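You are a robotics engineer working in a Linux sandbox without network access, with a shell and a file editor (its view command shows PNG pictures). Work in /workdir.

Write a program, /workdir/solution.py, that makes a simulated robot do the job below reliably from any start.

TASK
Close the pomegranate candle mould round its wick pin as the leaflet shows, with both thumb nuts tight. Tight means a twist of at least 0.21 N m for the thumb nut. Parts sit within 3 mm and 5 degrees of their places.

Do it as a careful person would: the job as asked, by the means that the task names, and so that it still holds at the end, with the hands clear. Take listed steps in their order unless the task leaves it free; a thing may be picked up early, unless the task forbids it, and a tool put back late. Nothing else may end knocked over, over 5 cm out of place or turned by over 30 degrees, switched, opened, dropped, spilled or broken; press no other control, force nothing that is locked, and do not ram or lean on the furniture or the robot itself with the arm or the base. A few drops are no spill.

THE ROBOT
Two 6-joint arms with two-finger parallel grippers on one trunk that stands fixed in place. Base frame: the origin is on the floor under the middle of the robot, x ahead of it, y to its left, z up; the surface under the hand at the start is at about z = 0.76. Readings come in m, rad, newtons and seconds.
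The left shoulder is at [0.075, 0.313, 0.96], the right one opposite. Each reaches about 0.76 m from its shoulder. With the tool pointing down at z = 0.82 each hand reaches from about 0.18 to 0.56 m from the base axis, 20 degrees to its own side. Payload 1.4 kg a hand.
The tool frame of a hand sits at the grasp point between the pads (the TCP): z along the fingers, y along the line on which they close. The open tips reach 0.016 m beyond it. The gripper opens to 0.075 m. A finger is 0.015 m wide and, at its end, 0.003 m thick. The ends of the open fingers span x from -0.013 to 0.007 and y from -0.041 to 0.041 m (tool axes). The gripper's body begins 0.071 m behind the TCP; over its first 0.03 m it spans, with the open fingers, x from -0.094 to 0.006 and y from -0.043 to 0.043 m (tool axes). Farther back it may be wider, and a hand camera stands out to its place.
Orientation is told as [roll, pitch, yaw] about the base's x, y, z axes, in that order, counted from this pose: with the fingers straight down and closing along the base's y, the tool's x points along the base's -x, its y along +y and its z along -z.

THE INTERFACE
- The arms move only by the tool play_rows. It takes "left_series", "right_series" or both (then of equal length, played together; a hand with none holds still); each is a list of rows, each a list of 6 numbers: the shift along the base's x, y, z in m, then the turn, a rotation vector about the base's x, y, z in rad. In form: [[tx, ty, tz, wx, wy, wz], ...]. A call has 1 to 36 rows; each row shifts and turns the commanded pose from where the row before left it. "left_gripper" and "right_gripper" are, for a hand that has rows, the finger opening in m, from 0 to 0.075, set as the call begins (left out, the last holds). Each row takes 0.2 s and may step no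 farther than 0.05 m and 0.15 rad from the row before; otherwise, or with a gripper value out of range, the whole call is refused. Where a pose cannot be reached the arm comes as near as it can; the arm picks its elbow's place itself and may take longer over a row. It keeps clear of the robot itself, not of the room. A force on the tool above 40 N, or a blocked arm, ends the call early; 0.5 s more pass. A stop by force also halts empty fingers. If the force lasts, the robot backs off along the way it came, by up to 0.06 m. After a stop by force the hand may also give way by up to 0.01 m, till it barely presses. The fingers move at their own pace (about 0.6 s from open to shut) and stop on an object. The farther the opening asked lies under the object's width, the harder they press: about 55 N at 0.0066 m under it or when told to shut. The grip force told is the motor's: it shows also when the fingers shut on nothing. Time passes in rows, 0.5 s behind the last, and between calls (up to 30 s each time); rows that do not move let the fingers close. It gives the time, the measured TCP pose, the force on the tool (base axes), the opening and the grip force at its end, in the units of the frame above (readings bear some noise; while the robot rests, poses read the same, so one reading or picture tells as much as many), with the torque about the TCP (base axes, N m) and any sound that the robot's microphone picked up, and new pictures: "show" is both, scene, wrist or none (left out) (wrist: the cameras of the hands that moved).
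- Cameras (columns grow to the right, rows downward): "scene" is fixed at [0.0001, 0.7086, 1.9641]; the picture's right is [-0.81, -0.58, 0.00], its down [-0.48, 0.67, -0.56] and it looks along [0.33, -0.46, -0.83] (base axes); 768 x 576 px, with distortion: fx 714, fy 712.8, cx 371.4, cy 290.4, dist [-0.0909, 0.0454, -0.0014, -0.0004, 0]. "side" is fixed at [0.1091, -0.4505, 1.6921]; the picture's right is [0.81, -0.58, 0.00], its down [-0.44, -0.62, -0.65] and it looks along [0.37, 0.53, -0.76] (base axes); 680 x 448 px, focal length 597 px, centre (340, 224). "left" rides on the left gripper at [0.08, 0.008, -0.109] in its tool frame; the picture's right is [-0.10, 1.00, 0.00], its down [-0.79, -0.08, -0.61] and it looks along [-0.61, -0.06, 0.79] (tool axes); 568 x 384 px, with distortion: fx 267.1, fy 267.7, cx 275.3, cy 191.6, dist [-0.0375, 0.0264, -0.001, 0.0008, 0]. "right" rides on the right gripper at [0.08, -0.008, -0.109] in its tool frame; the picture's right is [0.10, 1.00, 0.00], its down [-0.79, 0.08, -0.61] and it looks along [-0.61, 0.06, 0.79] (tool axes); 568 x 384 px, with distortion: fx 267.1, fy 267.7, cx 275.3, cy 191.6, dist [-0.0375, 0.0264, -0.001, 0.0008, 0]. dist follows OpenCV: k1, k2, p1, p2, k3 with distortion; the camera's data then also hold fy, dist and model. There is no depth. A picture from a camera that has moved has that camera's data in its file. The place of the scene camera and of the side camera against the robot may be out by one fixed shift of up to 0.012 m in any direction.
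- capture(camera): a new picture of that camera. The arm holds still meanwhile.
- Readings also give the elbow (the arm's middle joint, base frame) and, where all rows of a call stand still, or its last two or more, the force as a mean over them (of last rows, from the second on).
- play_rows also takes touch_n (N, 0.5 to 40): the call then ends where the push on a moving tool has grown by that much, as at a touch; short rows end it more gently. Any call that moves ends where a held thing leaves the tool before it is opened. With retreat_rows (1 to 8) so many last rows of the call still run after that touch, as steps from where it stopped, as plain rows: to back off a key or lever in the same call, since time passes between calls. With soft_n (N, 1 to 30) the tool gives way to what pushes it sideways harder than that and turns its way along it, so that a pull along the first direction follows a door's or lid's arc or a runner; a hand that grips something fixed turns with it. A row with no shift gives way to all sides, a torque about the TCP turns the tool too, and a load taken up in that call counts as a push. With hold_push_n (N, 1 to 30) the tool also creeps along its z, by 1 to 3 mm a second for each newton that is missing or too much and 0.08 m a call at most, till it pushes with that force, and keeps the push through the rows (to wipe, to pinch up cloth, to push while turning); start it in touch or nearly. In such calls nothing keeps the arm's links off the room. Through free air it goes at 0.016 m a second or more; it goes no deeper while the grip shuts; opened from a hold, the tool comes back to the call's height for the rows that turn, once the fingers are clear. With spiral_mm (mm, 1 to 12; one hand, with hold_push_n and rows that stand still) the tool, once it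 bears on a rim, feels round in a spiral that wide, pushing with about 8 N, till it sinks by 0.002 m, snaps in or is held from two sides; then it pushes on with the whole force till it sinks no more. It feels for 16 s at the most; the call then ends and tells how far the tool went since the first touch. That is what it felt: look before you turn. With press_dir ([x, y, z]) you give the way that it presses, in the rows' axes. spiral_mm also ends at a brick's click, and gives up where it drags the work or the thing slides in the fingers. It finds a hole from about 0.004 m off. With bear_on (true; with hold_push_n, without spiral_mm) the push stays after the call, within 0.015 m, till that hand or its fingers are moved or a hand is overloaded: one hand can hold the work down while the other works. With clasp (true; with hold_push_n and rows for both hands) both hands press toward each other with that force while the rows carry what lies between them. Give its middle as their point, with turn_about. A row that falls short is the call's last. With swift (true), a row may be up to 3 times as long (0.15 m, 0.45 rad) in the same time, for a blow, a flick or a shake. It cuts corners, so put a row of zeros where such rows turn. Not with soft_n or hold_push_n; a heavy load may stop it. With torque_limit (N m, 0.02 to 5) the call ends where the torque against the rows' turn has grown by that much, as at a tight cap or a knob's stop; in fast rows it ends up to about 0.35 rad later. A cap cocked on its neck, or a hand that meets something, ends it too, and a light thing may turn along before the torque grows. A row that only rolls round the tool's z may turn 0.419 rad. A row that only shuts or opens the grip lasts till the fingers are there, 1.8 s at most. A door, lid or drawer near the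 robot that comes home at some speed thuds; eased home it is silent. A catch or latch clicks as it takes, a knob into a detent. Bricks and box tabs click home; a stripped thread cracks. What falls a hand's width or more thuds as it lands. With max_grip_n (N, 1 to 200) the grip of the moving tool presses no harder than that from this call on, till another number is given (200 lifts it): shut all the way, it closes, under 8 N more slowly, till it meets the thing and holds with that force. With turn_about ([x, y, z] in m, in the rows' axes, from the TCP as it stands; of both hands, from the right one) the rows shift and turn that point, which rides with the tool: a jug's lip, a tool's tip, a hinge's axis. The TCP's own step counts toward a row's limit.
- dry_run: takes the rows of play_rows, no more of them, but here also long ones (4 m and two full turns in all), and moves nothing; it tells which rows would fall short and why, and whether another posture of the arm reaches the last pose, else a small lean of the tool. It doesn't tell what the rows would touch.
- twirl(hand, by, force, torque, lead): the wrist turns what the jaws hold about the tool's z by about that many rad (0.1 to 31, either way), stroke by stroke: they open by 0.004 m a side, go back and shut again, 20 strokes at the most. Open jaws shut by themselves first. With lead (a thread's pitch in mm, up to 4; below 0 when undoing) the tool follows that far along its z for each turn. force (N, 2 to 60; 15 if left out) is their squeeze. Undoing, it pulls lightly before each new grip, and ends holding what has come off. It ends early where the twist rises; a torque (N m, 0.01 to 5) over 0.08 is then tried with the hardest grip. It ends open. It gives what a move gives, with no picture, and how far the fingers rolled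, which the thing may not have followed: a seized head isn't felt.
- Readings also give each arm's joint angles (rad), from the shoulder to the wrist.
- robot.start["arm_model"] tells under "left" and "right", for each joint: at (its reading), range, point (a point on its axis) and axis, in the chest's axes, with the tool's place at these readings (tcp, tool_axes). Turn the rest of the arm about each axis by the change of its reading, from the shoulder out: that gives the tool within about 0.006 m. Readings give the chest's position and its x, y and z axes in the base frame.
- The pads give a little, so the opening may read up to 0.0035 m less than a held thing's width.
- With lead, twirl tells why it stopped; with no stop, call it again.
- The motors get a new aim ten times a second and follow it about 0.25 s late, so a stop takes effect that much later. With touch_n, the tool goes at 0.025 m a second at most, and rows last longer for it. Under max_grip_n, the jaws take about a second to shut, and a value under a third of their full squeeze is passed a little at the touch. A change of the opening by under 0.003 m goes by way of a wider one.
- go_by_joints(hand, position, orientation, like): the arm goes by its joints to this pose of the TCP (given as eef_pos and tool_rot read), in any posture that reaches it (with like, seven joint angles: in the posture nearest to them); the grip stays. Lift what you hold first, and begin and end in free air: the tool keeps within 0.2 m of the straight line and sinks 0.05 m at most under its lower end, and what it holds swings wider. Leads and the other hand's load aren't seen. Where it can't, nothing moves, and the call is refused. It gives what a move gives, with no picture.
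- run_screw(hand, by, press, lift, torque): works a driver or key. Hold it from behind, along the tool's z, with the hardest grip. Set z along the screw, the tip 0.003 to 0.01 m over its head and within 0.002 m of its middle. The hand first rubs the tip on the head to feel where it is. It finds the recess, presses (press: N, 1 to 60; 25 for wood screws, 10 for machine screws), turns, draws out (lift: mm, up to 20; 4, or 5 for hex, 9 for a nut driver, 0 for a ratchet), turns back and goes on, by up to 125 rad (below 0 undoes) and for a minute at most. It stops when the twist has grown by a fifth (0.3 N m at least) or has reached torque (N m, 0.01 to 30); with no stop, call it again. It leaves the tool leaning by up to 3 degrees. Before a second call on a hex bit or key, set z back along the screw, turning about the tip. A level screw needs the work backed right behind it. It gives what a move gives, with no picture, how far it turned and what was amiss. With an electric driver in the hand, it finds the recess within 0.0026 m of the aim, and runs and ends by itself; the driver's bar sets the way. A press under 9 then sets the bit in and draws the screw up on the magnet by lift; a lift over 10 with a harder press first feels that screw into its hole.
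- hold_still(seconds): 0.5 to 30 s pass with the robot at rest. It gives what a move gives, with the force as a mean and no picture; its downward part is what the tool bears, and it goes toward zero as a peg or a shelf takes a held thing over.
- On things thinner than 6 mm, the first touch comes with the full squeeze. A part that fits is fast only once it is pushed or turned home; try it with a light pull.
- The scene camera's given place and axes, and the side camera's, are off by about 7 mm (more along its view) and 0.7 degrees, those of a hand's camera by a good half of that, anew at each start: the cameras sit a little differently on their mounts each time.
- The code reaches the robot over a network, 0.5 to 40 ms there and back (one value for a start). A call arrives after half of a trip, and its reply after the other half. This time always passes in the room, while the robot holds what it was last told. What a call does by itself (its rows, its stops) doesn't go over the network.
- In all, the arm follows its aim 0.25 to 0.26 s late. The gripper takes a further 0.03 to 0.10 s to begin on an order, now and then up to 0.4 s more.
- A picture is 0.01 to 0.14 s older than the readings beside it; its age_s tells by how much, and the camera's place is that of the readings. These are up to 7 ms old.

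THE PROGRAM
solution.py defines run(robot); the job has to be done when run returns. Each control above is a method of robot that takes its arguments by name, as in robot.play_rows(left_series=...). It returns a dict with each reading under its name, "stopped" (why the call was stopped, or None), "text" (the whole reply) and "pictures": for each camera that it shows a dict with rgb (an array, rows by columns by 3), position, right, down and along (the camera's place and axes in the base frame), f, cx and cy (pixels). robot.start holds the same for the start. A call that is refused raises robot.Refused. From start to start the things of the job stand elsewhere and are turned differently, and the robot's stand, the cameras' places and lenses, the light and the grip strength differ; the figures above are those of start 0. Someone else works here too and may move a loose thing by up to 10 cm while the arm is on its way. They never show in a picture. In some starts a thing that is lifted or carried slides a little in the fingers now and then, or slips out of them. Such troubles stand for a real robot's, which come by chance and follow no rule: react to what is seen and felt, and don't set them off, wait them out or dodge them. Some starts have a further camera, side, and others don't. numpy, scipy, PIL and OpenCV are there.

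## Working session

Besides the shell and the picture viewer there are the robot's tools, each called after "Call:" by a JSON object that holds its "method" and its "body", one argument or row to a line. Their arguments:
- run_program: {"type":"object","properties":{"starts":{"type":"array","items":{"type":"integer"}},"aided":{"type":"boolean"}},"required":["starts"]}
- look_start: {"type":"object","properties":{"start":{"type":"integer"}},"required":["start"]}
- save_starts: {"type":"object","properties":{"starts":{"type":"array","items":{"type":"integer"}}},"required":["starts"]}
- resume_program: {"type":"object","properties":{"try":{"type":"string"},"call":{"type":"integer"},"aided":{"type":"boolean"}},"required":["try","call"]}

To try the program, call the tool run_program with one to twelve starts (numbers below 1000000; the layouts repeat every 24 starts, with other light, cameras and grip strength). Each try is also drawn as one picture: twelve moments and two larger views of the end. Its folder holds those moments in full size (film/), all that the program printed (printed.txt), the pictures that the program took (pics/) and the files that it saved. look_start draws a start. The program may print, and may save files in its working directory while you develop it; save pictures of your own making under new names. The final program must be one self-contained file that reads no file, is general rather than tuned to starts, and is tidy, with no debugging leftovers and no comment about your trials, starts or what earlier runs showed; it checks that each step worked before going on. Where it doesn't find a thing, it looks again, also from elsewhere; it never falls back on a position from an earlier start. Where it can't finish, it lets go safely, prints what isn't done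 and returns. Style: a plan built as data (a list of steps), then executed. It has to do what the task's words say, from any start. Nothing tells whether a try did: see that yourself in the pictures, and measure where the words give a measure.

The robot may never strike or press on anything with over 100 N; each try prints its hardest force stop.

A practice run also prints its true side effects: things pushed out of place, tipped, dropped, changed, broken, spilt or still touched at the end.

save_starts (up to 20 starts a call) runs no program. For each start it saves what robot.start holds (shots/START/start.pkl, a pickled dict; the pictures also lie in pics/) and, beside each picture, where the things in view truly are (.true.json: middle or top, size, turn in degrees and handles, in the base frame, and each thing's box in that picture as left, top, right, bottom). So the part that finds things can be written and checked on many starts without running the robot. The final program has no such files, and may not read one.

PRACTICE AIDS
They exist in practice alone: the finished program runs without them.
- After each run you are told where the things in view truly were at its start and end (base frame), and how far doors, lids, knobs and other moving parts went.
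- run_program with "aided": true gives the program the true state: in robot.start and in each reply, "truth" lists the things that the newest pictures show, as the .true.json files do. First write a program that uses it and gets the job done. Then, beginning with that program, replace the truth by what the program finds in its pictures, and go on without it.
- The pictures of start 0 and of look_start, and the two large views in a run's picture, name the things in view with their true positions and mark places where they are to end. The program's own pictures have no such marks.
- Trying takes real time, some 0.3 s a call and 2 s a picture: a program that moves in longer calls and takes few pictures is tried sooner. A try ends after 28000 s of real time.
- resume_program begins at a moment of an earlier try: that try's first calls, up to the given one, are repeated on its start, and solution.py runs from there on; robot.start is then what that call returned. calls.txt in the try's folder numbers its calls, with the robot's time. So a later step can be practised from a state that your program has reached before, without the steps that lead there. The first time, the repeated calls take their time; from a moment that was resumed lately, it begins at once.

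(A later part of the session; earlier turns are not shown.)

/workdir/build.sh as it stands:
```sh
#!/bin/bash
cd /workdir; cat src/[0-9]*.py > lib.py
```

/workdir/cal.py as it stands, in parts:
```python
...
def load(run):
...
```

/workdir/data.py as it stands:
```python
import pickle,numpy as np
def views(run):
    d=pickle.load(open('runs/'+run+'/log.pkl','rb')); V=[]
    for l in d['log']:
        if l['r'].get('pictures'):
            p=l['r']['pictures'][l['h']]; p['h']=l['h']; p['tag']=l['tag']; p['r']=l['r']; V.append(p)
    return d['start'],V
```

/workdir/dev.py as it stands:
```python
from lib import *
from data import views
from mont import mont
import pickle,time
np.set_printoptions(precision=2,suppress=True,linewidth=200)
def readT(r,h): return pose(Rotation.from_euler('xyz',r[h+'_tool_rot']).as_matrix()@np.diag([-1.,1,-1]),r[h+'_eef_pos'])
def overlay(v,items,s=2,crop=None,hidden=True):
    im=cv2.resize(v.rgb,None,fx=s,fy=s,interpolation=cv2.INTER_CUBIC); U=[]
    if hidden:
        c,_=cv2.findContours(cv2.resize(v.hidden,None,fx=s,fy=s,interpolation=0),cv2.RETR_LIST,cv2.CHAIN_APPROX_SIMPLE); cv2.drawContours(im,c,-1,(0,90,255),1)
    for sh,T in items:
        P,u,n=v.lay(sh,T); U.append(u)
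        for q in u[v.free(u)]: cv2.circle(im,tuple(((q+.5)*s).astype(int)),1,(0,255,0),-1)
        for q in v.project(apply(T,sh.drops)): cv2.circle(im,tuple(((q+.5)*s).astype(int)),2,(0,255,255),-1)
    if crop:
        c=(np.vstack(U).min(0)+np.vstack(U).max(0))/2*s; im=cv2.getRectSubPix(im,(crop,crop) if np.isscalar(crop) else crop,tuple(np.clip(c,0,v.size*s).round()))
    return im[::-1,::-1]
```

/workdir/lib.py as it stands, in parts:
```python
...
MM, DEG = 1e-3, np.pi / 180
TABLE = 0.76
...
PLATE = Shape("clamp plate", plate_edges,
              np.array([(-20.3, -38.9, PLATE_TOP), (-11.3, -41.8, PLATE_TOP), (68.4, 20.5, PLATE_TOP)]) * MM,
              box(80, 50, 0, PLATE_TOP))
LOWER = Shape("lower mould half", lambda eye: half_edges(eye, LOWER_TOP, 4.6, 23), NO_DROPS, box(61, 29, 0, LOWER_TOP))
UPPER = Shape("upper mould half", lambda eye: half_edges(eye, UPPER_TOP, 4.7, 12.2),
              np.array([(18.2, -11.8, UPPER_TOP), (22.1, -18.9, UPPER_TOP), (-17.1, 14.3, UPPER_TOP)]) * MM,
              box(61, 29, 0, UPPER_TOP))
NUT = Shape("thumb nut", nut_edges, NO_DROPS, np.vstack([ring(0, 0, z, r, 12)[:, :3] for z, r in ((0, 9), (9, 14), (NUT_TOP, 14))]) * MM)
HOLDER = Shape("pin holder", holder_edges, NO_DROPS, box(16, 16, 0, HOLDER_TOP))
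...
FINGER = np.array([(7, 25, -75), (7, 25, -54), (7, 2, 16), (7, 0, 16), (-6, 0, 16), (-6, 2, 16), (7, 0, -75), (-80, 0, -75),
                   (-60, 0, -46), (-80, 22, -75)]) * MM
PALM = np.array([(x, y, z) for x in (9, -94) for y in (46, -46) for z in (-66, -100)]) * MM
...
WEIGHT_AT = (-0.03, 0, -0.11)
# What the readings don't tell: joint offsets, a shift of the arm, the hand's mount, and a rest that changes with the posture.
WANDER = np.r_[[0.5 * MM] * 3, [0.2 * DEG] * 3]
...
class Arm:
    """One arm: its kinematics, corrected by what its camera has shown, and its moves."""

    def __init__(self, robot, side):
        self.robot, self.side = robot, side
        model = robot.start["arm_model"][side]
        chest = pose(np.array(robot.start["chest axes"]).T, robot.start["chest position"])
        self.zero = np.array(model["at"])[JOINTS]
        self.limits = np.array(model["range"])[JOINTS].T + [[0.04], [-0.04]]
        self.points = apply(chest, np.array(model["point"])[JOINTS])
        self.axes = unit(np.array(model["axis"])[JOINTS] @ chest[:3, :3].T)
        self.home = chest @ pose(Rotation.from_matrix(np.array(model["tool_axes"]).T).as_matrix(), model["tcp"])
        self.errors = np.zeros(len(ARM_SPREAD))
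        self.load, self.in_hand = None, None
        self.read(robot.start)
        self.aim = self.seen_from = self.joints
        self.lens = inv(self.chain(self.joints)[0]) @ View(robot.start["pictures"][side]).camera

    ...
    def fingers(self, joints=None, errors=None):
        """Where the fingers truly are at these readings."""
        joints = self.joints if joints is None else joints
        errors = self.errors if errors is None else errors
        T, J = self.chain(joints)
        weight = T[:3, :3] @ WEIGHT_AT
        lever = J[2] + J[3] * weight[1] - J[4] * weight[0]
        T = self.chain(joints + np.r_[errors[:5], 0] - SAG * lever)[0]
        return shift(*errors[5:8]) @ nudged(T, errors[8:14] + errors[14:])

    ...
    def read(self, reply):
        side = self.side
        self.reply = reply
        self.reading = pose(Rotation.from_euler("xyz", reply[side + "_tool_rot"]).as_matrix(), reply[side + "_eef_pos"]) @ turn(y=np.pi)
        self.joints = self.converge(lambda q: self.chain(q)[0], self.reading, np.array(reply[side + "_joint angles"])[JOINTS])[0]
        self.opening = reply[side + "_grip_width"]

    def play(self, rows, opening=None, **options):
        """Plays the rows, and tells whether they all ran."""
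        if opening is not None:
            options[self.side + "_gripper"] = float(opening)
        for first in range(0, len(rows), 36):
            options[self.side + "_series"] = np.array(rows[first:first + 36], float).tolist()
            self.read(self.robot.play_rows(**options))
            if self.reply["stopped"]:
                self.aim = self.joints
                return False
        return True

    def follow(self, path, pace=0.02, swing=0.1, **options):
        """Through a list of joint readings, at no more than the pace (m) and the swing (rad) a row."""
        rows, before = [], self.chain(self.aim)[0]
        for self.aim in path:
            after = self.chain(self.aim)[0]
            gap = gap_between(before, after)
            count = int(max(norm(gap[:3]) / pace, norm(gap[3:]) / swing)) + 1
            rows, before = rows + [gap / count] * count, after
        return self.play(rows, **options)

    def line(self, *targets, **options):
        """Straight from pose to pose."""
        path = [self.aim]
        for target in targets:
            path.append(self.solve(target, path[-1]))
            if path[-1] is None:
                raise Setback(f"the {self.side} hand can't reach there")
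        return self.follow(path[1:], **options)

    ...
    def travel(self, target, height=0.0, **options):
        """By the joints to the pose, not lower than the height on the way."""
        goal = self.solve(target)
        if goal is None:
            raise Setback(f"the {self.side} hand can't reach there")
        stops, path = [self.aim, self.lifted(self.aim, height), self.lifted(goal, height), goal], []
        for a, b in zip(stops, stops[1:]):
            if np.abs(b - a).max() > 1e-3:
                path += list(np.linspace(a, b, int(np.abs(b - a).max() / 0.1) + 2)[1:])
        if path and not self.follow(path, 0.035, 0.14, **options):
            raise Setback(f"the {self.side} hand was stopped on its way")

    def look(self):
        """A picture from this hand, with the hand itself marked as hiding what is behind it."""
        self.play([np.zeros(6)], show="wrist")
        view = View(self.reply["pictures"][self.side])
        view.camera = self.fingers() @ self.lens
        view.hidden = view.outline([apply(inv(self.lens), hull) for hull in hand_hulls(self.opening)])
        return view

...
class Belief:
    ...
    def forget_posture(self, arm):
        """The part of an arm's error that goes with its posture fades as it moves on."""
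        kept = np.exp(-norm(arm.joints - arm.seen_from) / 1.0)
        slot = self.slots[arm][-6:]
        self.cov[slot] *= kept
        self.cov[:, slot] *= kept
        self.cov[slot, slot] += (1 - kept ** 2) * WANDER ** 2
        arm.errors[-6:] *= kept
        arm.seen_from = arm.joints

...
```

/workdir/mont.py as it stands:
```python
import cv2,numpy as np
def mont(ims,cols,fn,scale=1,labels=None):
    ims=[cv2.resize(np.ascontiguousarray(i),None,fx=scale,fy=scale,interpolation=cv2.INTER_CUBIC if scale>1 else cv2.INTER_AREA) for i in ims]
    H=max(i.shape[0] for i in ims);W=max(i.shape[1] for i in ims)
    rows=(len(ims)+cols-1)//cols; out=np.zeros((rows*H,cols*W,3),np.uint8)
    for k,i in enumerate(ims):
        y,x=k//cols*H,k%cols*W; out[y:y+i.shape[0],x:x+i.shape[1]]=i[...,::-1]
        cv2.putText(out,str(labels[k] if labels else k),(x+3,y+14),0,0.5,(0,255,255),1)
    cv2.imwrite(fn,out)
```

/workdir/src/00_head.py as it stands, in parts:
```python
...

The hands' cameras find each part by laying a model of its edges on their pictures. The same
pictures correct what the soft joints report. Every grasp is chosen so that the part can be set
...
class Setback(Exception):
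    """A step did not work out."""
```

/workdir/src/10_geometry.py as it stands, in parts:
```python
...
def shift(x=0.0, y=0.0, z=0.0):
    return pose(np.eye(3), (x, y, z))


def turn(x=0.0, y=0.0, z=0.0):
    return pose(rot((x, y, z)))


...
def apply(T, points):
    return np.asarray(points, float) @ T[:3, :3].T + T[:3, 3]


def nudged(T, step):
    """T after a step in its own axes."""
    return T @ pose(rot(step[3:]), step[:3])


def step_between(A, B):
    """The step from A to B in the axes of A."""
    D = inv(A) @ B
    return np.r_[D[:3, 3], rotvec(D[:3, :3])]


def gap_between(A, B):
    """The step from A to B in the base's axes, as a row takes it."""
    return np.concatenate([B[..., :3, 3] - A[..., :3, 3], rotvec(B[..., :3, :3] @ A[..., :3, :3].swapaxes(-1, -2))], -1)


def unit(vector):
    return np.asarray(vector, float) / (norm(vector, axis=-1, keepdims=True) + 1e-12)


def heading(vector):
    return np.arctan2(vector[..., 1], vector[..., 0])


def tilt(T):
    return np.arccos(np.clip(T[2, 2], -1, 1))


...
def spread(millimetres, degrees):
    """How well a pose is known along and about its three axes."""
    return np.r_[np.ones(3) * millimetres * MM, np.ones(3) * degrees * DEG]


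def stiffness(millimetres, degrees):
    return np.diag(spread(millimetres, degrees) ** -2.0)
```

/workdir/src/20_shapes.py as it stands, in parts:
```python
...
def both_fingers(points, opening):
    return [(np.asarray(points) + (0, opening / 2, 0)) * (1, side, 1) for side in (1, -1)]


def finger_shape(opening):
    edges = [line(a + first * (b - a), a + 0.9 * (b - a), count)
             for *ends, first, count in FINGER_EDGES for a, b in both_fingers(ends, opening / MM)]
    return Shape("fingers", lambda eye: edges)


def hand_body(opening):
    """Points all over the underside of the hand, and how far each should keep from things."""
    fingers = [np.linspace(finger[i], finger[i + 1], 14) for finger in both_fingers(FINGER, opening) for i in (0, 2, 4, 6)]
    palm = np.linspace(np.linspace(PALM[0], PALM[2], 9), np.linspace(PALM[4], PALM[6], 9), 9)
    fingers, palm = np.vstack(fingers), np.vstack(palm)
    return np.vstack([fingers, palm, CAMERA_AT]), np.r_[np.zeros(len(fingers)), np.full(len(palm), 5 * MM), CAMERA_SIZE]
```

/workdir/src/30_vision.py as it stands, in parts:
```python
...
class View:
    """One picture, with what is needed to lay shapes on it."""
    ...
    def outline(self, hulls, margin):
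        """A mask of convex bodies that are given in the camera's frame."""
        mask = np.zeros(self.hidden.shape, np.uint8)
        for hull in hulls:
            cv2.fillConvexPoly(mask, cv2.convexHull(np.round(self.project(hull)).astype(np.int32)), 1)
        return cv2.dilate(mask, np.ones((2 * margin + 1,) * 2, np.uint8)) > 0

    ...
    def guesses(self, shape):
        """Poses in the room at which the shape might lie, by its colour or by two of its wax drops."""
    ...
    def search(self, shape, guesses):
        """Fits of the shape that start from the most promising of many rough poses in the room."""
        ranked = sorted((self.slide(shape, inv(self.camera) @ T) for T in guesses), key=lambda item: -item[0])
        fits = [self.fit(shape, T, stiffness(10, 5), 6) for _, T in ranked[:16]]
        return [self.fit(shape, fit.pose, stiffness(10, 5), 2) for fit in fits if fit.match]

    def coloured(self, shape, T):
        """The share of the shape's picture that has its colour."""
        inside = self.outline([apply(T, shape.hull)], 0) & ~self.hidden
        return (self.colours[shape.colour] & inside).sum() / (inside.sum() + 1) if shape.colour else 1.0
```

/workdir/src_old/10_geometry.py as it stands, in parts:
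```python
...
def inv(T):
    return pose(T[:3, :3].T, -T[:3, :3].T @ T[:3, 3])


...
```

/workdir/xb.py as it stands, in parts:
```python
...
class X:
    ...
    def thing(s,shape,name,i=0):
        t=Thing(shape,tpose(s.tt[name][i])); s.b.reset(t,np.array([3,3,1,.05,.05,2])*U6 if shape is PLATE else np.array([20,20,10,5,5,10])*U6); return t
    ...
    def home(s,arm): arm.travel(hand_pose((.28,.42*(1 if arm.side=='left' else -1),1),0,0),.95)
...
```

```bash
cd /workdir && python3 - <<'E'
import re
p='src/10_geometry.py'; s=open(p).read()
s=s.replace('''def unit(vector):''','''def cross_matrix(vector):
    return np.cross(np.eye(3), vector)


def adjoint(T):
    """Turns a step of the pose T into the step of the frame that T is given in."""
    R = T[:3, :3]
    return np.block([[R, cross_matrix(T[:3, 3]) @ R], [0 * R, R]])


def unit(vector):''')
open(p,'w').write(s)
E
cat > src/40_arm.py <<'E'


# ---------------------------------------------------------------- the arms

JOINTS = [0, 1, 3, 4, 5, 6]
OPEN = 0.075
CLEAR = TABLE + 0.115  # nothing among the parts stands as high as this
STILL = np.zeros(6)
SAG = np.array([0, 3.8, 1.5, 10, 11.5, 0]) * DEG  # how far each joint gives, per metre of the hand's lever
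WEIGHT_AT = (-0.03, 0, -0.11)
# What the readings don't tell: joint offsets, a shift of the arm, the hand's mount, and a rest that changes with the posture.
WANDER = spread(0.5, 0.2)
ARM_SPREAD = np.r_[np.array([1.5, 1.5, 1.5, 3, 2]) * DEG, [15 * MM] * 3, spread(3, (0.5, 0.5, 2)), WANDER]


class Arm:
    """One arm: its kinematics, corrected by what its camera has shown, and its moves.

    The kinematics take any number of poses or of joint readings at once.
    """

    def __init__(self, robot, side):
        self.robot, self.side = robot, side
        model = robot.start["arm_model"][side]
        chest = pose(np.array(robot.start["chest axes"]).T, robot.start["chest position"])
        points = apply(chest, np.array(model["point"])[JOINTS])
        axes = unit(np.array(model["axis"])[JOINTS] @ chest[:3, :3].T)
        self.lines = np.stack([np.c_[axes, np.zeros(6)], np.c_[points, np.ones(6)]], -1)
        self.twists = [np.vstack([np.c_[cross_matrix(axis), np.cross(point, axis)], np.zeros(4)]) for axis, point in zip(axes, points)]
        self.shoulder = points[0]
        self.zero = np.array(model["at"])[JOINTS]
        self.limits = np.array(model["range"])[JOINTS].T + [[0.04, 0.04, 0.15, 0.04, 0.04, 0.04], [-0.04] * 6]
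        self.home = chest @ pose(Rotation.from_matrix(np.array(model["tool_axes"]).T).as_matrix(), model["tcp"])
        self.errors = np.zeros(len(ARM_SPREAD))
        self.load = self.in_hand = self.as_grasped = None
        self.read(robot.start)
        self.aim = self.seen_from = self.joints
        self.lens = inv(self.chain(self.joints)[0]) @ View(robot.start["pictures"][side]).camera

    def nudge(self, step):
        self.errors = self.errors + step

    def chain(self, joints):
        """The tool's pose as the robot reckons it, and how each joint moves it."""
        T, lines = np.broadcast_to(np.eye(4), joints.shape[:-1] + (4, 4)), []
        for angle, axis, twist in zip(np.moveaxis(joints - self.zero, -1, 0)[..., None, None], self.lines, self.twists):
            lines.append(T[..., :3, :] @ axis)
            T = T @ (np.eye(4) + np.sin(angle) * twist + (1 - np.cos(angle)) * (twist @ twist))
        T = T @ self.home
        axes, points = np.moveaxis(np.stack(lines, -3), -1, 0)
        return T, np.concatenate([np.cross(axes, T[..., None, :3, 3] - points), axes], -1)

    def fingers(self, joints=None, errors=None):
        """Where the fingers truly are at these readings."""
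        joints = self.joints if joints is None else joints
        errors = self.errors if errors is None else errors
        T, J = self.chain(joints)
        weight = T[..., :3, :3] @ WEIGHT_AT
        lever = J[..., 2] + J[..., 3] * weight[..., 1:2] - J[..., 4] * weight[..., :1]
        T = self.chain(joints + np.r_[errors[:5], 0] - SAG * lever)[0]
        return shift(*errors[5:8]) @ nudged(T, errors[8:14] + errors[14:])

    def bearing(self, point):
        return heading(np.asarray(point)[..., :2] - self.shoulder[:2])

    def converge(self, place, target, joints):
        for _ in range(14):
            gap = gap_between(place(joints), target)
            if np.abs(gap).max() < 2e-5:
                break
            J = self.chain(joints)[1]
            step = np.linalg.solve(J @ J.swapaxes(-1, -2) + 1e-5 * np.eye(6), J @ gap[..., None])[..., 0]
            joints = joints + step / np.maximum(2 * np.abs(step).max(-1, keepdims=True), 1)
            joints[..., 2] = np.maximum(joints[..., 2], 0.12)
        return joints, np.abs(gap).max(-1) < 1e-3

    def solve(self, target, near=None):
        """The readings at which the fingers truly have this pose, and each joint's room to its limits (below 0: out of reach)."""
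        if near is None:
            near = np.zeros(target.shape[:-2] + (6,)) + (self.zero[0], 0.7, 1.1, 1.2, np.pi / 2, 0)
            near[..., 0] += self.lines[0, 2, 0] * (self.bearing(target[..., :3, 3]) - self.bearing(self.home[:3, 3]))
            near[..., 5] = heading((inv(self.chain(near)[0]) @ target)[..., 0]) * np.sign(self.lines[5, :, 0] @ self.home[:, 2])
        joints, found = self.converge(self.fingers, target, near)
        return joints, np.where(found[..., None], np.minimum(joints - self.limits[0], self.limits[1] - joints), -1)

    def strain(self, target):
        """How awkward the pose is for the arm; infinite where it leaves no room for corrections."""
        room = self.solve(target)[1]
        return np.where(room.min(-1) > 0.04, np.exp(-room / 0.12).sum(-1), np.inf)

    def reach(self, target, near=None):
        joints, room = self.solve(target, near)
        if room.min() < -0.03:
            raise Setback(f"the {self.side} hand can't reach there")
        return joints

    def raised(self, T):
        """The pose, lifted as far as the hand and its load need to pass over the parts."""
        points, sizes = hand_body(self.opening)
        lowest = (apply(T, points)[:, 2] - sizes).min()
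        if self.load:
            lowest = min(lowest, apply(T @ self.in_hand, self.load.shape.hull)[:, 2].min())
        return shift(z=max(CLEAR - lowest, 0)) @ T

    def lifted(self, joints):
        return np.clip(self.solve(self.raised(self.fingers(joints)), joints)[0], *self.limits)

    def read(self, reply):
        side, self.reply = self.side, reply
        self.reading = pose(Rotation.from_euler("xyz", reply[side + "_tool_rot"]).as_matrix(), reply[side + "_eef_pos"]) @ turn(y=np.pi)
        self.joints = self.converge(lambda q: self.chain(q)[0], self.reading, np.array(reply[side + "_joint angles"])[JOINTS])[0]
        self.opening, self.torque = reply[side + "_grip_width"], np.array(reply[side + "_torque"])

    def play(self, rows, opening=None, **options):
        """Plays the rows, and tells whether they all ran."""
        if opening is not None:
            options[self.side + "_gripper"] = float(np.clip(opening, 0, OPEN))
        for first in range(0, len(rows), 36):
            options[self.side + "_series"] = np.array(rows[first:first + 36], float).tolist()
            self.read(self.robot.play_rows(**options))
            stopped = self.reply["stopped"]
            if stopped:
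                self.aim = self.joints
                self.read(self.robot.hold_still(seconds=0.5))
            if self.load and not self.holds(self.load.shape):
                thing, self.load = self.load, None
                thing.lose(self.fingers()[:3, 3])
                raise Setback(f"the {thing.name} slipped out of the fingers")
            if stopped:
                return False
        return True

    def holds(self, shape):
        return max(shape.width - 5 * MM, shape.width / 4) < self.opening < shape.width + 3 * MM

    def grip(self, opening):
        self.play([STILL] * 2, opening)

    def follow(self, path, pace=0.02, swing=0.1, trim=False, pause=0, **options):
        """Through a list of joint readings, at no more than the pace (m) and the swing (rad) a row.

        With trim, which is for free air, the rows also make up for what the soft joints lag behind their aim.
        """
        rows, before = [STILL] * pause, self.reading if trim else self.chain(self.aim)[0]
        for self.aim in path:
            after = self.chain(self.aim)[0]
            gap = gap_between(before, after)
            count = int(max(norm(gap[:3]) / pace, norm(gap[3:]) / swing)) + 1
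            rows, before = rows + [gap / count] * count, after
        return self.play(rows, **options)

    def line(self, *targets, **options):
        """Straight from pose to pose."""
        path = [self.aim]
        for target in targets:
            path.append(self.reach(target, path[-1]))
        return self.follow(path[1:], **options)

    def rise(self, **options):
        self.follow([self.lifted(self.aim)], **options)

    def travel(self, target, **options):
        """Up, over the parts by the joints, and down to the pose."""
        goal = self.reach(target)
        first, last = self.lifted(self.aim), self.lifted(goal)
        way = np.linspace(first, last, int(np.abs(last - first).max() / 0.12) + 2)
        path = [self.lifted(joints) for joints in way] + [goal] if np.abs(goal - self.aim).max() > 0.02 else [goal]
        if not self.follow(path, 0.035, 0.14, **options):
            raise Setback(f"the {self.side} hand was stopped on its way")

    def look(self):
        """A picture from this hand, with the hand itself marked as hiding what is behind it."""
        self.play([STILL], show="wrist")
        view = View(self.reply["pictures"][self.side])
        view.camera = self.fingers() @ self.lens
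        view.hidden = view.outline([apply(inv(self.lens), hull) for hull in both_fingers(FINGER, self.opening) + [PALM]], 3)
        return view

    def find_fingers(self):
        """Measures where the camera sits against the fingers, and tells whether it could."""
        view = self.look()
        view.hidden[:] = False
        fit = view.fit(finger_shape(self.opening), inv(self.lens), stiffness(5, 0.05), 12)
        if fit.match > GOOD_MATCH:
            self.lens = inv(fit.pose)
        return fit.match > GOOD_MATCH
E
cat > src/50_belief.py <<'E'


# ---------------------------------------------------------------- what is known

FIT_NOISE = np.diag(spread(0.2, 0.15) ** 2)


class Thing:
    """A part. Its place is its pose on the base that it stands on, or in the room; None while it isn't found."""

    def __init__(self, shape):
        self.shape, self.name = shape, shape.name
        self.base = self.place = self.last_at = None

    @property
    def pose(self):
        if self.base is None:
            return self.place
        return None if self.base.pose is None else self.base.pose @ self.place

    def nudge(self, step):
        if self.place is not None:
            self.place = nudged(self.place, step)

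    def lose(self, point):
        self.base, self.place, self.last_at = None, None, point


class Belief:
    """A Kalman filter over the arms' hidden errors and the things' places."""

    def __init__(self):
        self.slots, self.cov = {}, np.zeros((0, 0))

    def reset(self, owner, doubt):
        if owner not in self.slots:
            self.slots[owner] = len(self.cov) + np.arange(len(doubt))
            self.cov = np.pad(self.cov, (0, len(doubt)))
        slot = self.slots[owner]
        self.cov[slot], self.cov[:, slot] = 0, 0
        self.loosen(owner, doubt)

    def loosen(self, owner, doubt):
        self.cov[self.slots[owner], self.slots[owner]] += np.square(doubt)

    def put(self, thing, place, doubt, base=None):
        thing.base, thing.place = base, place
        self.reset(thing, doubt)

    def forget_posture(self, arm):
        """The part of an arm's error that goes with its posture fades as it moves on."""
        kept = np.exp(-norm(arm.joints - arm.seen_from))
        slot = self.slots[arm][-6:]
        self.cov[slot] *= kept
        self.cov[:, slot] *= kept
        self.cov[slot, slot] += (1 - kept ** 2) * WANDER ** 2
        arm.errors[-6:] *= kept
        arm.seen_from = arm.joints

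    def expect(self, arm, thing):
        """The thing's pose in the hand's camera, how that changes with the state, and its covariance."""
        def in_camera(errors):
            return inv(arm.fingers(None, errors) @ arm.lens) @ thing.pose
        T, H = in_camera(arm.errors), np.zeros((6, len(self.cov)))
        H[:, self.slots[arm]] = np.array([step_between(T, in_camera(arm.errors + step)) / 1e-5 for step in 1e-5 * np.eye(len(arm.errors))]).T
        H[:, self.slots[thing]] = np.eye(6)
        if thing.base:
            H[:, self.slots[thing.base]] = adjoint(inv(thing.place))
        return T, H, H @ self.cov @ H.T

    def surprise(self, arm, thing, fit):
        """How many standard deviations the fit lies from what was expected."""
        T, _, cov = self.expect(arm, thing)
        miss = step_between(fit.pose, T)
        return np.sqrt(abs(miss @ np.linalg.solve(np.eye(6) + fit.info @ (cov + FIT_NOISE), fit.info) @ miss))

    def correct(self, arm, thing, fit):
        info = np.linalg.solve(np.eye(6) + fit.info @ FIT_NOISE, fit.info)
        total = np.zeros(len(self.cov))
        for _ in range(3):
            T, H, cov = self.expect(arm, thing)
            gain = self.cov @ H.T @ np.linalg.solve(np.eye(6) + info @ cov, info)
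            step = gain @ (H @ total - step_between(fit.pose, T)) - total
            total += step
            for owner, slot in self.slots.items():
                owner.nudge(step[slot])
        self.cov -= gain @ H @ self.cov
        self.cov = (self.cov + self.cov.T) / 2
E
sed -i 's/^NO_FIT = \(.*\)$/NO_FIT = \1\nGOOD_MATCH, SURE_MATCH = 0.42, 0.6/' src/30_vision.py
sh build.sh
cat > t1.py <<'E'
from dev import *
import sys
class R: pass
NM={'mould clamp plate':PLATE,'lower mould half':LOWER,'upper mould half':UPPER,'thumb nut':NUT,'wick pin':HOLDER}
ims=[]
for run in sys.argv[1:]:
    st,V=views(run); r=R(); r.start=st; A={h:Arm(r,h) for h in('left','right')}
    for p in V:
        if p['tag'] not in('over','thumb nut'): continue
        a=A[p['h']]; a.read(p['r']); v=View(p); v.camera=a.fingers()@a.lens
        v.hidden=v.outline([apply(inv(a.lens),h) for h in both_fingers(FINGER,a.opening)+[PALM]],3)
        print(run,p['h'],p['tag'],a.fingers()[:3,3]); items=[]
        for n,sh in NM.items():
            t0=time.time(); g=v.guesses(sh); fs=sorted(v.search(sh,g),key=lambda f:-f.match); got=[]
            for f in fs:
                W=v.camera@f.pose
                if f.match<.3 or any(norm(W[:2,3]-q)<.015 for q in got): continue
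                got.append(W[:2,3]); d=min([norm(W[:2,3]-t['centre'][:2]) for t in st['truth'] if t['name']==n]+[9])
                print('   %-8s n%d %.1fs m%.2f s%.2f c%.2f z%.3f tilt%.0f d%.0f'%(sh.name[:8],len(g),time.time()-t0,f.match,f.seen,v.coloured(sh,f.pose),W[2,3],tilt(W)/DEG,d/MM))
                if f.match>.42: items.append((sh,f.pose))
        if p['tag']=='over': ims.append(overlay(v,items))
mont(ims,3,'v/a.png',.55)
E
python3 t1.py 006_start11 006_start5
```

```text
006_start11 left over [0.33 0.33 0.99]
   clamp pl n20 0.2s m0.31 s0.77 c1.00 z0.765 tilt7 d340
   clamp pl n20 0.2s m0.31 s0.96 c1.00 z0.726 tilt7 d322
   lower mo n180 0.7s m0.87 s0.98 c0.99 z0.760 tilt1 d5
   lower mo n180 0.7s m0.77 s1.00 c0.07 z0.778 tilt8 d1989
   lower mo n180 0.7s m0.65 s1.00 c0.00 z0.773 tilt12 d1987
   upper mo n360 1.1s m0.65 s1.00 c0.06 z0.781 tilt8 d1717
   thumb nu n138 0.4s m0.68 s1.00 c0.51 z0.767 tilt66 d257
   thumb nu n138 0.4s m0.59 s1.00 c0.43 z0.781 tilt92 d237
   thumb nu n138 0.4s m0.55 s1.00 c0.48 z0.776 tilt97 d255
   thumb nu n138 0.4s m0.53 s1.00 c0.47 z0.769 tilt89 d242
   thumb nu n138 0.4s m0.51 s1.00 c0.49 z0.768 tilt62 d263
   pin hold n18 0.1s m0.54 s0.82 c0.53 z0.782 tilt3 d268
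   pin hold n18 0.1s m0.39 s1.00 c0.00 z0.738 tilt2 d384
   pin hold n18 0.1s m0.32 s1.00 c0.00 z0.735 tilt6 d393
   pin hold n18 0.1s m0.31 s1.00 c0.00 z0.793 tilt4 d485Traceback (most recent call last):
  File "/workdir/t1.py", line 21, in <module>
    if p['tag']=='over': ims.append(overlay(v,items))
                                    ~~~~~~~^^^^^^^^^
  File "/workdir/dev.py", line 10, in overlay
    c,_=cv2.findContours(cv2.resize(v.hidden,None,fx=s,fy=s,interpolation=0),cv2.RETR_LIST,cv2.CHAIN_APPROX_SIMPLE); cv2.drawContours(im,c,-1,(0,90,255),1)
                         ~~~~~~~~~~^^^^^^^^^^^^^^^^^^^^^^^^^^^^^^^^^^^^^^^^^
cv2.error: OpenCV(4.12.0) :-1: error: (-5:Bad argument) in function 'resize'
> Overload resolution failed:
>  - src data type = bool is not supported
>  - Expected Ptr<cv::UMat> for argument 'src'
```

```bash
cd /workdir && sed -i 's/cv2.resize(v.hidden,/cv2.resize(np.uint8(v.hidden),/; s/apply(T,sh.drops)/apply(T,np.reshape(sh.drops,(-1,3)))/' dev.py && sed -i 's/if f.match<.3 or/if f.match<.36 or v.coloured(sh,f.pose)<.3 or/' t1.py && python3 t1.py 006_start11 006_start5
```

```text
006_start11 left over [0.33 0.33 0.99]
   lower mo n180 0.7s m0.87 s0.98 c0.99 z0.760 tilt1 d5
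   thumb nu n138 0.3s m0.68 s1.00 c0.51 z0.767 tilt66 d257
   thumb nu n138 0.4s m0.59 s1.00 c0.43 z0.781 tilt92 d237
   thumb nu n138 0.4s m0.55 s1.00 c0.48 z0.776 tilt97 d255
   thumb nu n138 0.4s m0.53 s1.00 c0.47 z0.769 tilt89 d242
   thumb nu n138 0.4s m0.51 s1.00 c0.49 z0.768 tilt62 d263
   pin hold n18 0.1s m0.54 s0.82 c0.53 z0.782 tilt3 d268
006_start11 right over [ 0.33 -0.33  0.99]
   clamp pl n12 0.2s m0.59 s1.00 c1.00 z0.740 tilt7 d33
   lower mo n135 0.5s m0.42 s1.00 c0.86 z0.762 tilt8 d477
   upper mo n270 0.9s m0.71 s1.00 c0.99 z0.750 tilt2 d28
   thumb nu n184 0.4s m0.75 s1.00 c0.54 z0.761 tilt57 d191
   thumb nu n184 0.4s m0.54 s1.00 c0.54 z0.766 tilt89 d170
   thumb nu n184 0.4s m0.53 s1.00 c0.80 z0.744 tilt6 d40
   pin hold n24 0.1s m0.58 s1.00 c0.66 z0.754 tilt8 d41
   pin hold n24 0.1s m0.44 s0.77 c0.41 z0.765 tilt4 d373
   pin hold n24 0.1s m0.39 s1.00 c0.68 z0.763 tilt3 d55
006_start11 left over [0.33 0.12 0.99]
   clamp pl n24 0.2s m0.40 s0.80 c1.00 z0.757 tilt4 d428
   lower mo n135 0.5s m0.85 s1.00 c0.99 z0.763 tilt1 d10
   lower mo n135 0.5s m0.54 s0.93 c0.79 z0.766 tilt5 d472
   upper mo n270 0.9s m0.73 s0.92 c0.84 z0.760 tilt8 d7
   upper mo n270 0.9s m0.58 s1.00 c0.99 z0.771 tilt2 d474
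   thumb nu n460 0.9s m0.73 s1.00 c0.63 z0.764 tilt2 d13
   thumb nu n460 0.9s m0.56 s0.76 c0.61 z0.777 tilt87 d452
   thumb nu n460 0.9s m0.55 s1.00 c0.53 z0.765 tilt13 d371
   thumb nu n460 0.9s m0.53 s1.00 c0.45 z0.762 tilt61 d387
   pin hold n54 0.2s m0.76 s1.00 c0.75 z0.768 tilt1 d11
   pin hold n54 0.2s m0.48 s1.00 c0.32 z0.761 tilt9 d578
   pin hold n54 0.2s m0.41 s1.00 c0.33 z0.759 tilt2 d439
006_start11 right over [ 0.33 -0.12  0.99]
   clamp pl n12 0.2s m0.69 s1.00 c1.00 z0.730 tilt7 d33
   clamp pl n12 0.2s m0.37 s1.00 c1.00 z0.763 tilt11 d45
   lower mo n135 0.5s m0.68 s1.00 c0.97 z0.732 tilt6 d37
   lower mo n135 0.5s m0.53 s1.00 c0.85 z0.755 tilt9 d64
   lower mo n135 0.5s m0.52 s0.69 c1.00 z0.748 tilt7 d503
   upper mo n270 0.8s m0.75 s0.67 c0.99 z0.752 tilt7 d29
   upper mo n270 0.8s m0.44 s1.00 c0.89 z0.757 tilt9 d435
   thumb nu n368 0.7s m0.50 s1.00 c0.48 z0.765 tilt91 d406
   thumb nu n368 0.7s m0.50 s1.00 c0.51 z0.758 tilt9 d389
   pin hold n42 0.2s m0.38 s1.00 c0.63 z0.755 tilt6 d169
006_start11 right thumb nut [ 0.52 -0.24  0.83]
   clamp pl n8 0.1s m0.43 s0.20 c1.00 z0.772 tilt3 d253
   lower mo n90 0.4s m0.46 s0.57 c0.92 z0.768 tilt6 d490
   upper mo n180 0.6s m0.82 s0.66 c0.98 z0.763 tilt5 d14
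   thumb nu n92 0.3s m0.54 s1.00 c0.60 z0.751 tilt60 d241
   thumb nu n92 0.3s m0.53 s1.00 c0.56 z0.757 tilt68 d231
   thumb nu n92 0.3s m0.45 s1.00 c0.45 z0.781 tilt100 d192
   thumb nu n92 0.3s m0.37 s1.00 c0.53 z0.767 tilt61 d218
006_start11 right thumb nut [ 0.52 -0.22  0.83]
   thumb nu n138 0.3s m0.80 s0.86 c0.77 z0.752 tilt58 d252
   thumb nu n138 0.3s m0.71 s0.66 c0.89 z0.751 tilt7 d7
   thumb nu n138 0.3s m0.66 s1.00 c0.98 z0.749 tilt61 d13
   thumb nu n138 0.3s m0.60 s0.81 c0.64 z0.773 tilt81 d232
   thumb nu n138 0.3s m0.47 s0.82 c0.59 z0.783 tilt92 d200
   pin hold n18 0.1s m0.44 s0.69 c0.43 z0.765 tilt1 d330
   pin hold n18 0.1s m0.38 s0.44 c0.53 z0.760 tilt2 d554
006_start11 right thumb nut [ 0.48 -0.41  0.83]
   thumb nu n92 0.3s m0.71 s1.00 c0.97 z0.742 tilt8 d14
006_start11 right thumb nut [ 0.49 -0.44  0.83]
   thumb nu n92 0.3s m0.76 s1.00 c0.88 z0.747 tilt6 d19
   thumb nu n92 0.3s m0.43 s1.00 c0.75 z0.770 tilt100 d24
006_start5 left over [0.33 0.33 0.99]
   clamp pl n14 0.2s m0.77 s1.00 c1.00 z0.753 tilt2 d6
   clamp pl n14 0.2s m0.44 s1.00 c1.00 z0.771 tilt3 d32
   lower mo n180 0.6s m0.85 s1.00 c0.99 z0.760 tilt0 d11
   thumb nu n230 0.5s m0.70 s1.00 c0.50 z0.767 tilt66 d184
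   thumb nu n230 0.5s m0.57 s1.00 c0.50 z0.768 tilt58 d177
   thumb nu n230 0.5s m0.52 s1.00 c0.48 z0.772 tilt85 d161
   pin hold n36 0.2s m0.73 s1.00 c0.59 z0.767 tilt3 d17
   pin hold n36 0.2s m0.55 s1.00 c0.33 z0.758 tilt6 d405
   pin hold n36 0.2s m0.40 s0.88 c0.33 z0.765 tilt3 d241
006_start5 right over [ 0.33 -0.33  1.  ]
   clamp pl n6 0.1s m0.71 s0.68 c1.00 z0.759 tilt1 d11
   clamp pl n6 0.1s m0.46 s0.65 c1.00 z0.771 tilt1 d14
   lower mo n45 0.3s m0.60 s1.00 c0.98 z0.760 tilt4 d668
   upper mo n90 0.4s m0.69 s1.00 c0.98 z0.772 tilt2 d5
   thumb nu n184 0.4s m0.70 s1.00 c0.77 z0.769 tilt4 d7
   thumb nu n184 0.4s m0.58 s1.00 c0.75 z0.775 tilt78 d22
   pin hold n24 0.1s m0.79 s0.45 c0.74 z0.766 tilt6 d25
   pin hold n24 0.1s m0.42 s1.00 c0.42 z0.754 tilt7 d548
   pin hold n24 0.1s m0.38 s0.74 c0.43 z0.773 tilt4 d482
006_start5 left over [0.33 0.12 0.99]
   clamp pl n26 0.2s m0.81 s1.00 c1.00 z0.753 tilt1 d7
   clamp pl n26 0.2s m0.53 s0.41 c1.00 z0.761 tilt12 d456
   clamp pl n26 0.2s m0.39 s1.00 c1.00 z0.776 tilt1 d29
   clamp pl n26 0.2s m0.38 s0.56 c1.00 z0.725 tilt3 d401
   clamp pl n26 0.2s m0.38 s0.54 c1.00 z0.735 tilt4 d366
   lower mo n225 0.7s m0.82 s1.00 c0.98 z0.760 tilt1 d13
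   upper mo n450 1.3s m0.54 s1.00 c0.98 z0.771 tilt2 d671
   thumb nu n460 0.9s m0.81 s1.00 c0.60 z0.775 tilt59 d161
   thumb nu n460 0.9s m0.66 s1.00 c0.57 z0.780 tilt90 d145
   thumb nu n460 0.9s m0.59 s1.00 c0.69 z0.773 tilt95 d163
   pin hold n60 0.2s m0.69 s1.00 c0.74 z0.760 tilt2 d13
   pin hold n60 0.2s m0.50 s1.00 c0.35 z0.756 tilt9 d536
   pin hold n60 0.2s m0.42 s0.98 c0.50 z0.764 tilt6 d412
006_start5 right over [ 0.33 -0.12  0.99]
   clamp pl n28 0.2s m0.64 s0.66 c1.00 z0.761 tilt1 d11
   clamp pl n28 0.2s m0.37 s0.95 c1.00 z0.731 tilt10 d368
   lower mo n180 0.7s m0.79 s0.98 c0.95 z0.772 tilt3 d22
   lower mo n180 0.7s m0.56 s0.85 c0.91 z0.763 tilt2 d648
   lower mo n180 0.7s m0.55 s0.81 c0.90 z0.775 tilt3 d638
   upper mo n360 1.1s m0.72 s0.85 c0.97 z0.763 tilt2 d12
   upper mo n360 1.1s m0.51 s0.98 c0.95 z0.780 tilt2 d673
   upper mo n360 1.1s m0.40 s0.98 c0.95 z0.755 tilt9 d696
   thumb nu n368 0.8s m0.74 s1.00 c0.67 z0.782 tilt61 d185
   thumb nu n368 0.8s m0.73 s1.00 c0.72 z0.776 tilt91 d207
   thumb nu n368 0.8s m0.70 s1.00 c0.71 z0.771 tilt62 d206
   thumb nu n368 0.8s m0.69 s1.00 c0.87 z0.756 tilt2 d9
   pin hold n42 0.2s m0.54 s1.00 c0.47 z0.767 tilt8 d244
   pin hold n42 0.2s m0.49 s1.00 c0.34 z0.751 tilt3 d409
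   pin hold n42 0.2s m0.48 s1.00 c0.58 z0.754 tilt5 d304
   pin hold n42 0.2s m0.48 s1.00 c0.40 z0.753 tilt12 d537
   pin hold n42 0.2s m0.41 s1.00 c0.73 z0.756 tilt9 d248
006_start5 right thumb nut [ 0.54 -0.3   0.82]
   lower mo n135 0.5s m0.51 s0.75 c0.91 z0.761 tilt2 d652
   upper mo n270 0.9s m0.83 s0.75 c0.99 z0.756 tilt1 d3
   upper mo n270 0.9s m0.59 s0.68 c0.85 z0.772 tilt5 d26
   thumb nu n138 0.4s m0.80 s1.00 c0.92 z0.760 tilt55 d207
   thumb nu n138 0.4s m0.76 s1.00 c0.96 z0.752 tilt0 d3
   thumb nu n138 0.4s m0.75 s1.00 c0.88 z0.778 tilt87 d182
   thumb nu n138 0.4s m0.73 s1.00 c0.96 z0.757 tilt1 d2
   pin hold n18 0.1s m0.47 s1.00 c0.37 z0.757 tilt11 d464
006_start5 right thumb nut [ 0.52 -0.3   0.83]
   clamp pl n16 0.2s m0.37 s0.62 c1.00 z0.720 tilt11 d395
   lower mo n135 0.5s m0.52 s0.77 c0.90 z0.760 tilt1 d659
   lower mo n135 0.5s m0.41 s0.79 c0.40 z0.776 tilt6 d463
   upper mo n270 0.9s m0.79 s0.83 c0.98 z0.760 tilt1 d6
   thumb nu n138 0.4s m0.82 s1.00 c0.93 z0.758 tilt2 d6
   thumb nu n138 0.4s m0.75 s1.00 c0.90 z0.771 tilt59 d271
   thumb nu n138 0.4s m0.67 s1.00 c0.92 z0.770 tilt67 d285
   thumb nu n138 0.4s m0.53 s1.00 c0.88 z0.776 tilt87 d256
   pin hold n18 0.1s m0.40 s1.00 c0.41 z0.761 tilt10 d410
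006_start5 right thumb nut [ 0.61 -0.17  0.82]
   lower mo n90 0.4s m0.47 s0.60 c0.94 z0.769 tilt6 d665
   upper mo n180 0.6s m0.68 s0.63 c0.99 z0.773 tilt5 d22
   thumb nu n138 0.4s m0.55 s0.95 c0.84 z0.777 tilt88 d408
   thumb nu n138 0.4s m0.53 s0.93 c0.85 z0.782 tilt88 d386
   thumb nu n138 0.4s m0.43 s1.00 c0.85 z0.770 tilt65 d409
   thumb nu n138 0.4s m0.42 s1.00 c0.98 z0.766 tilt7 d56
   pin hold n18 0.1s m0.55 s1.00 c0.59 z0.766 tilt10 d645
   pin hold n18 0.1s m0.44 s1.00 c0.68 z0.761 tilt2 d423
   pin hold n18 0.1s m0.40 s1.00 c0.89 z0.766 tilt9 d630
```

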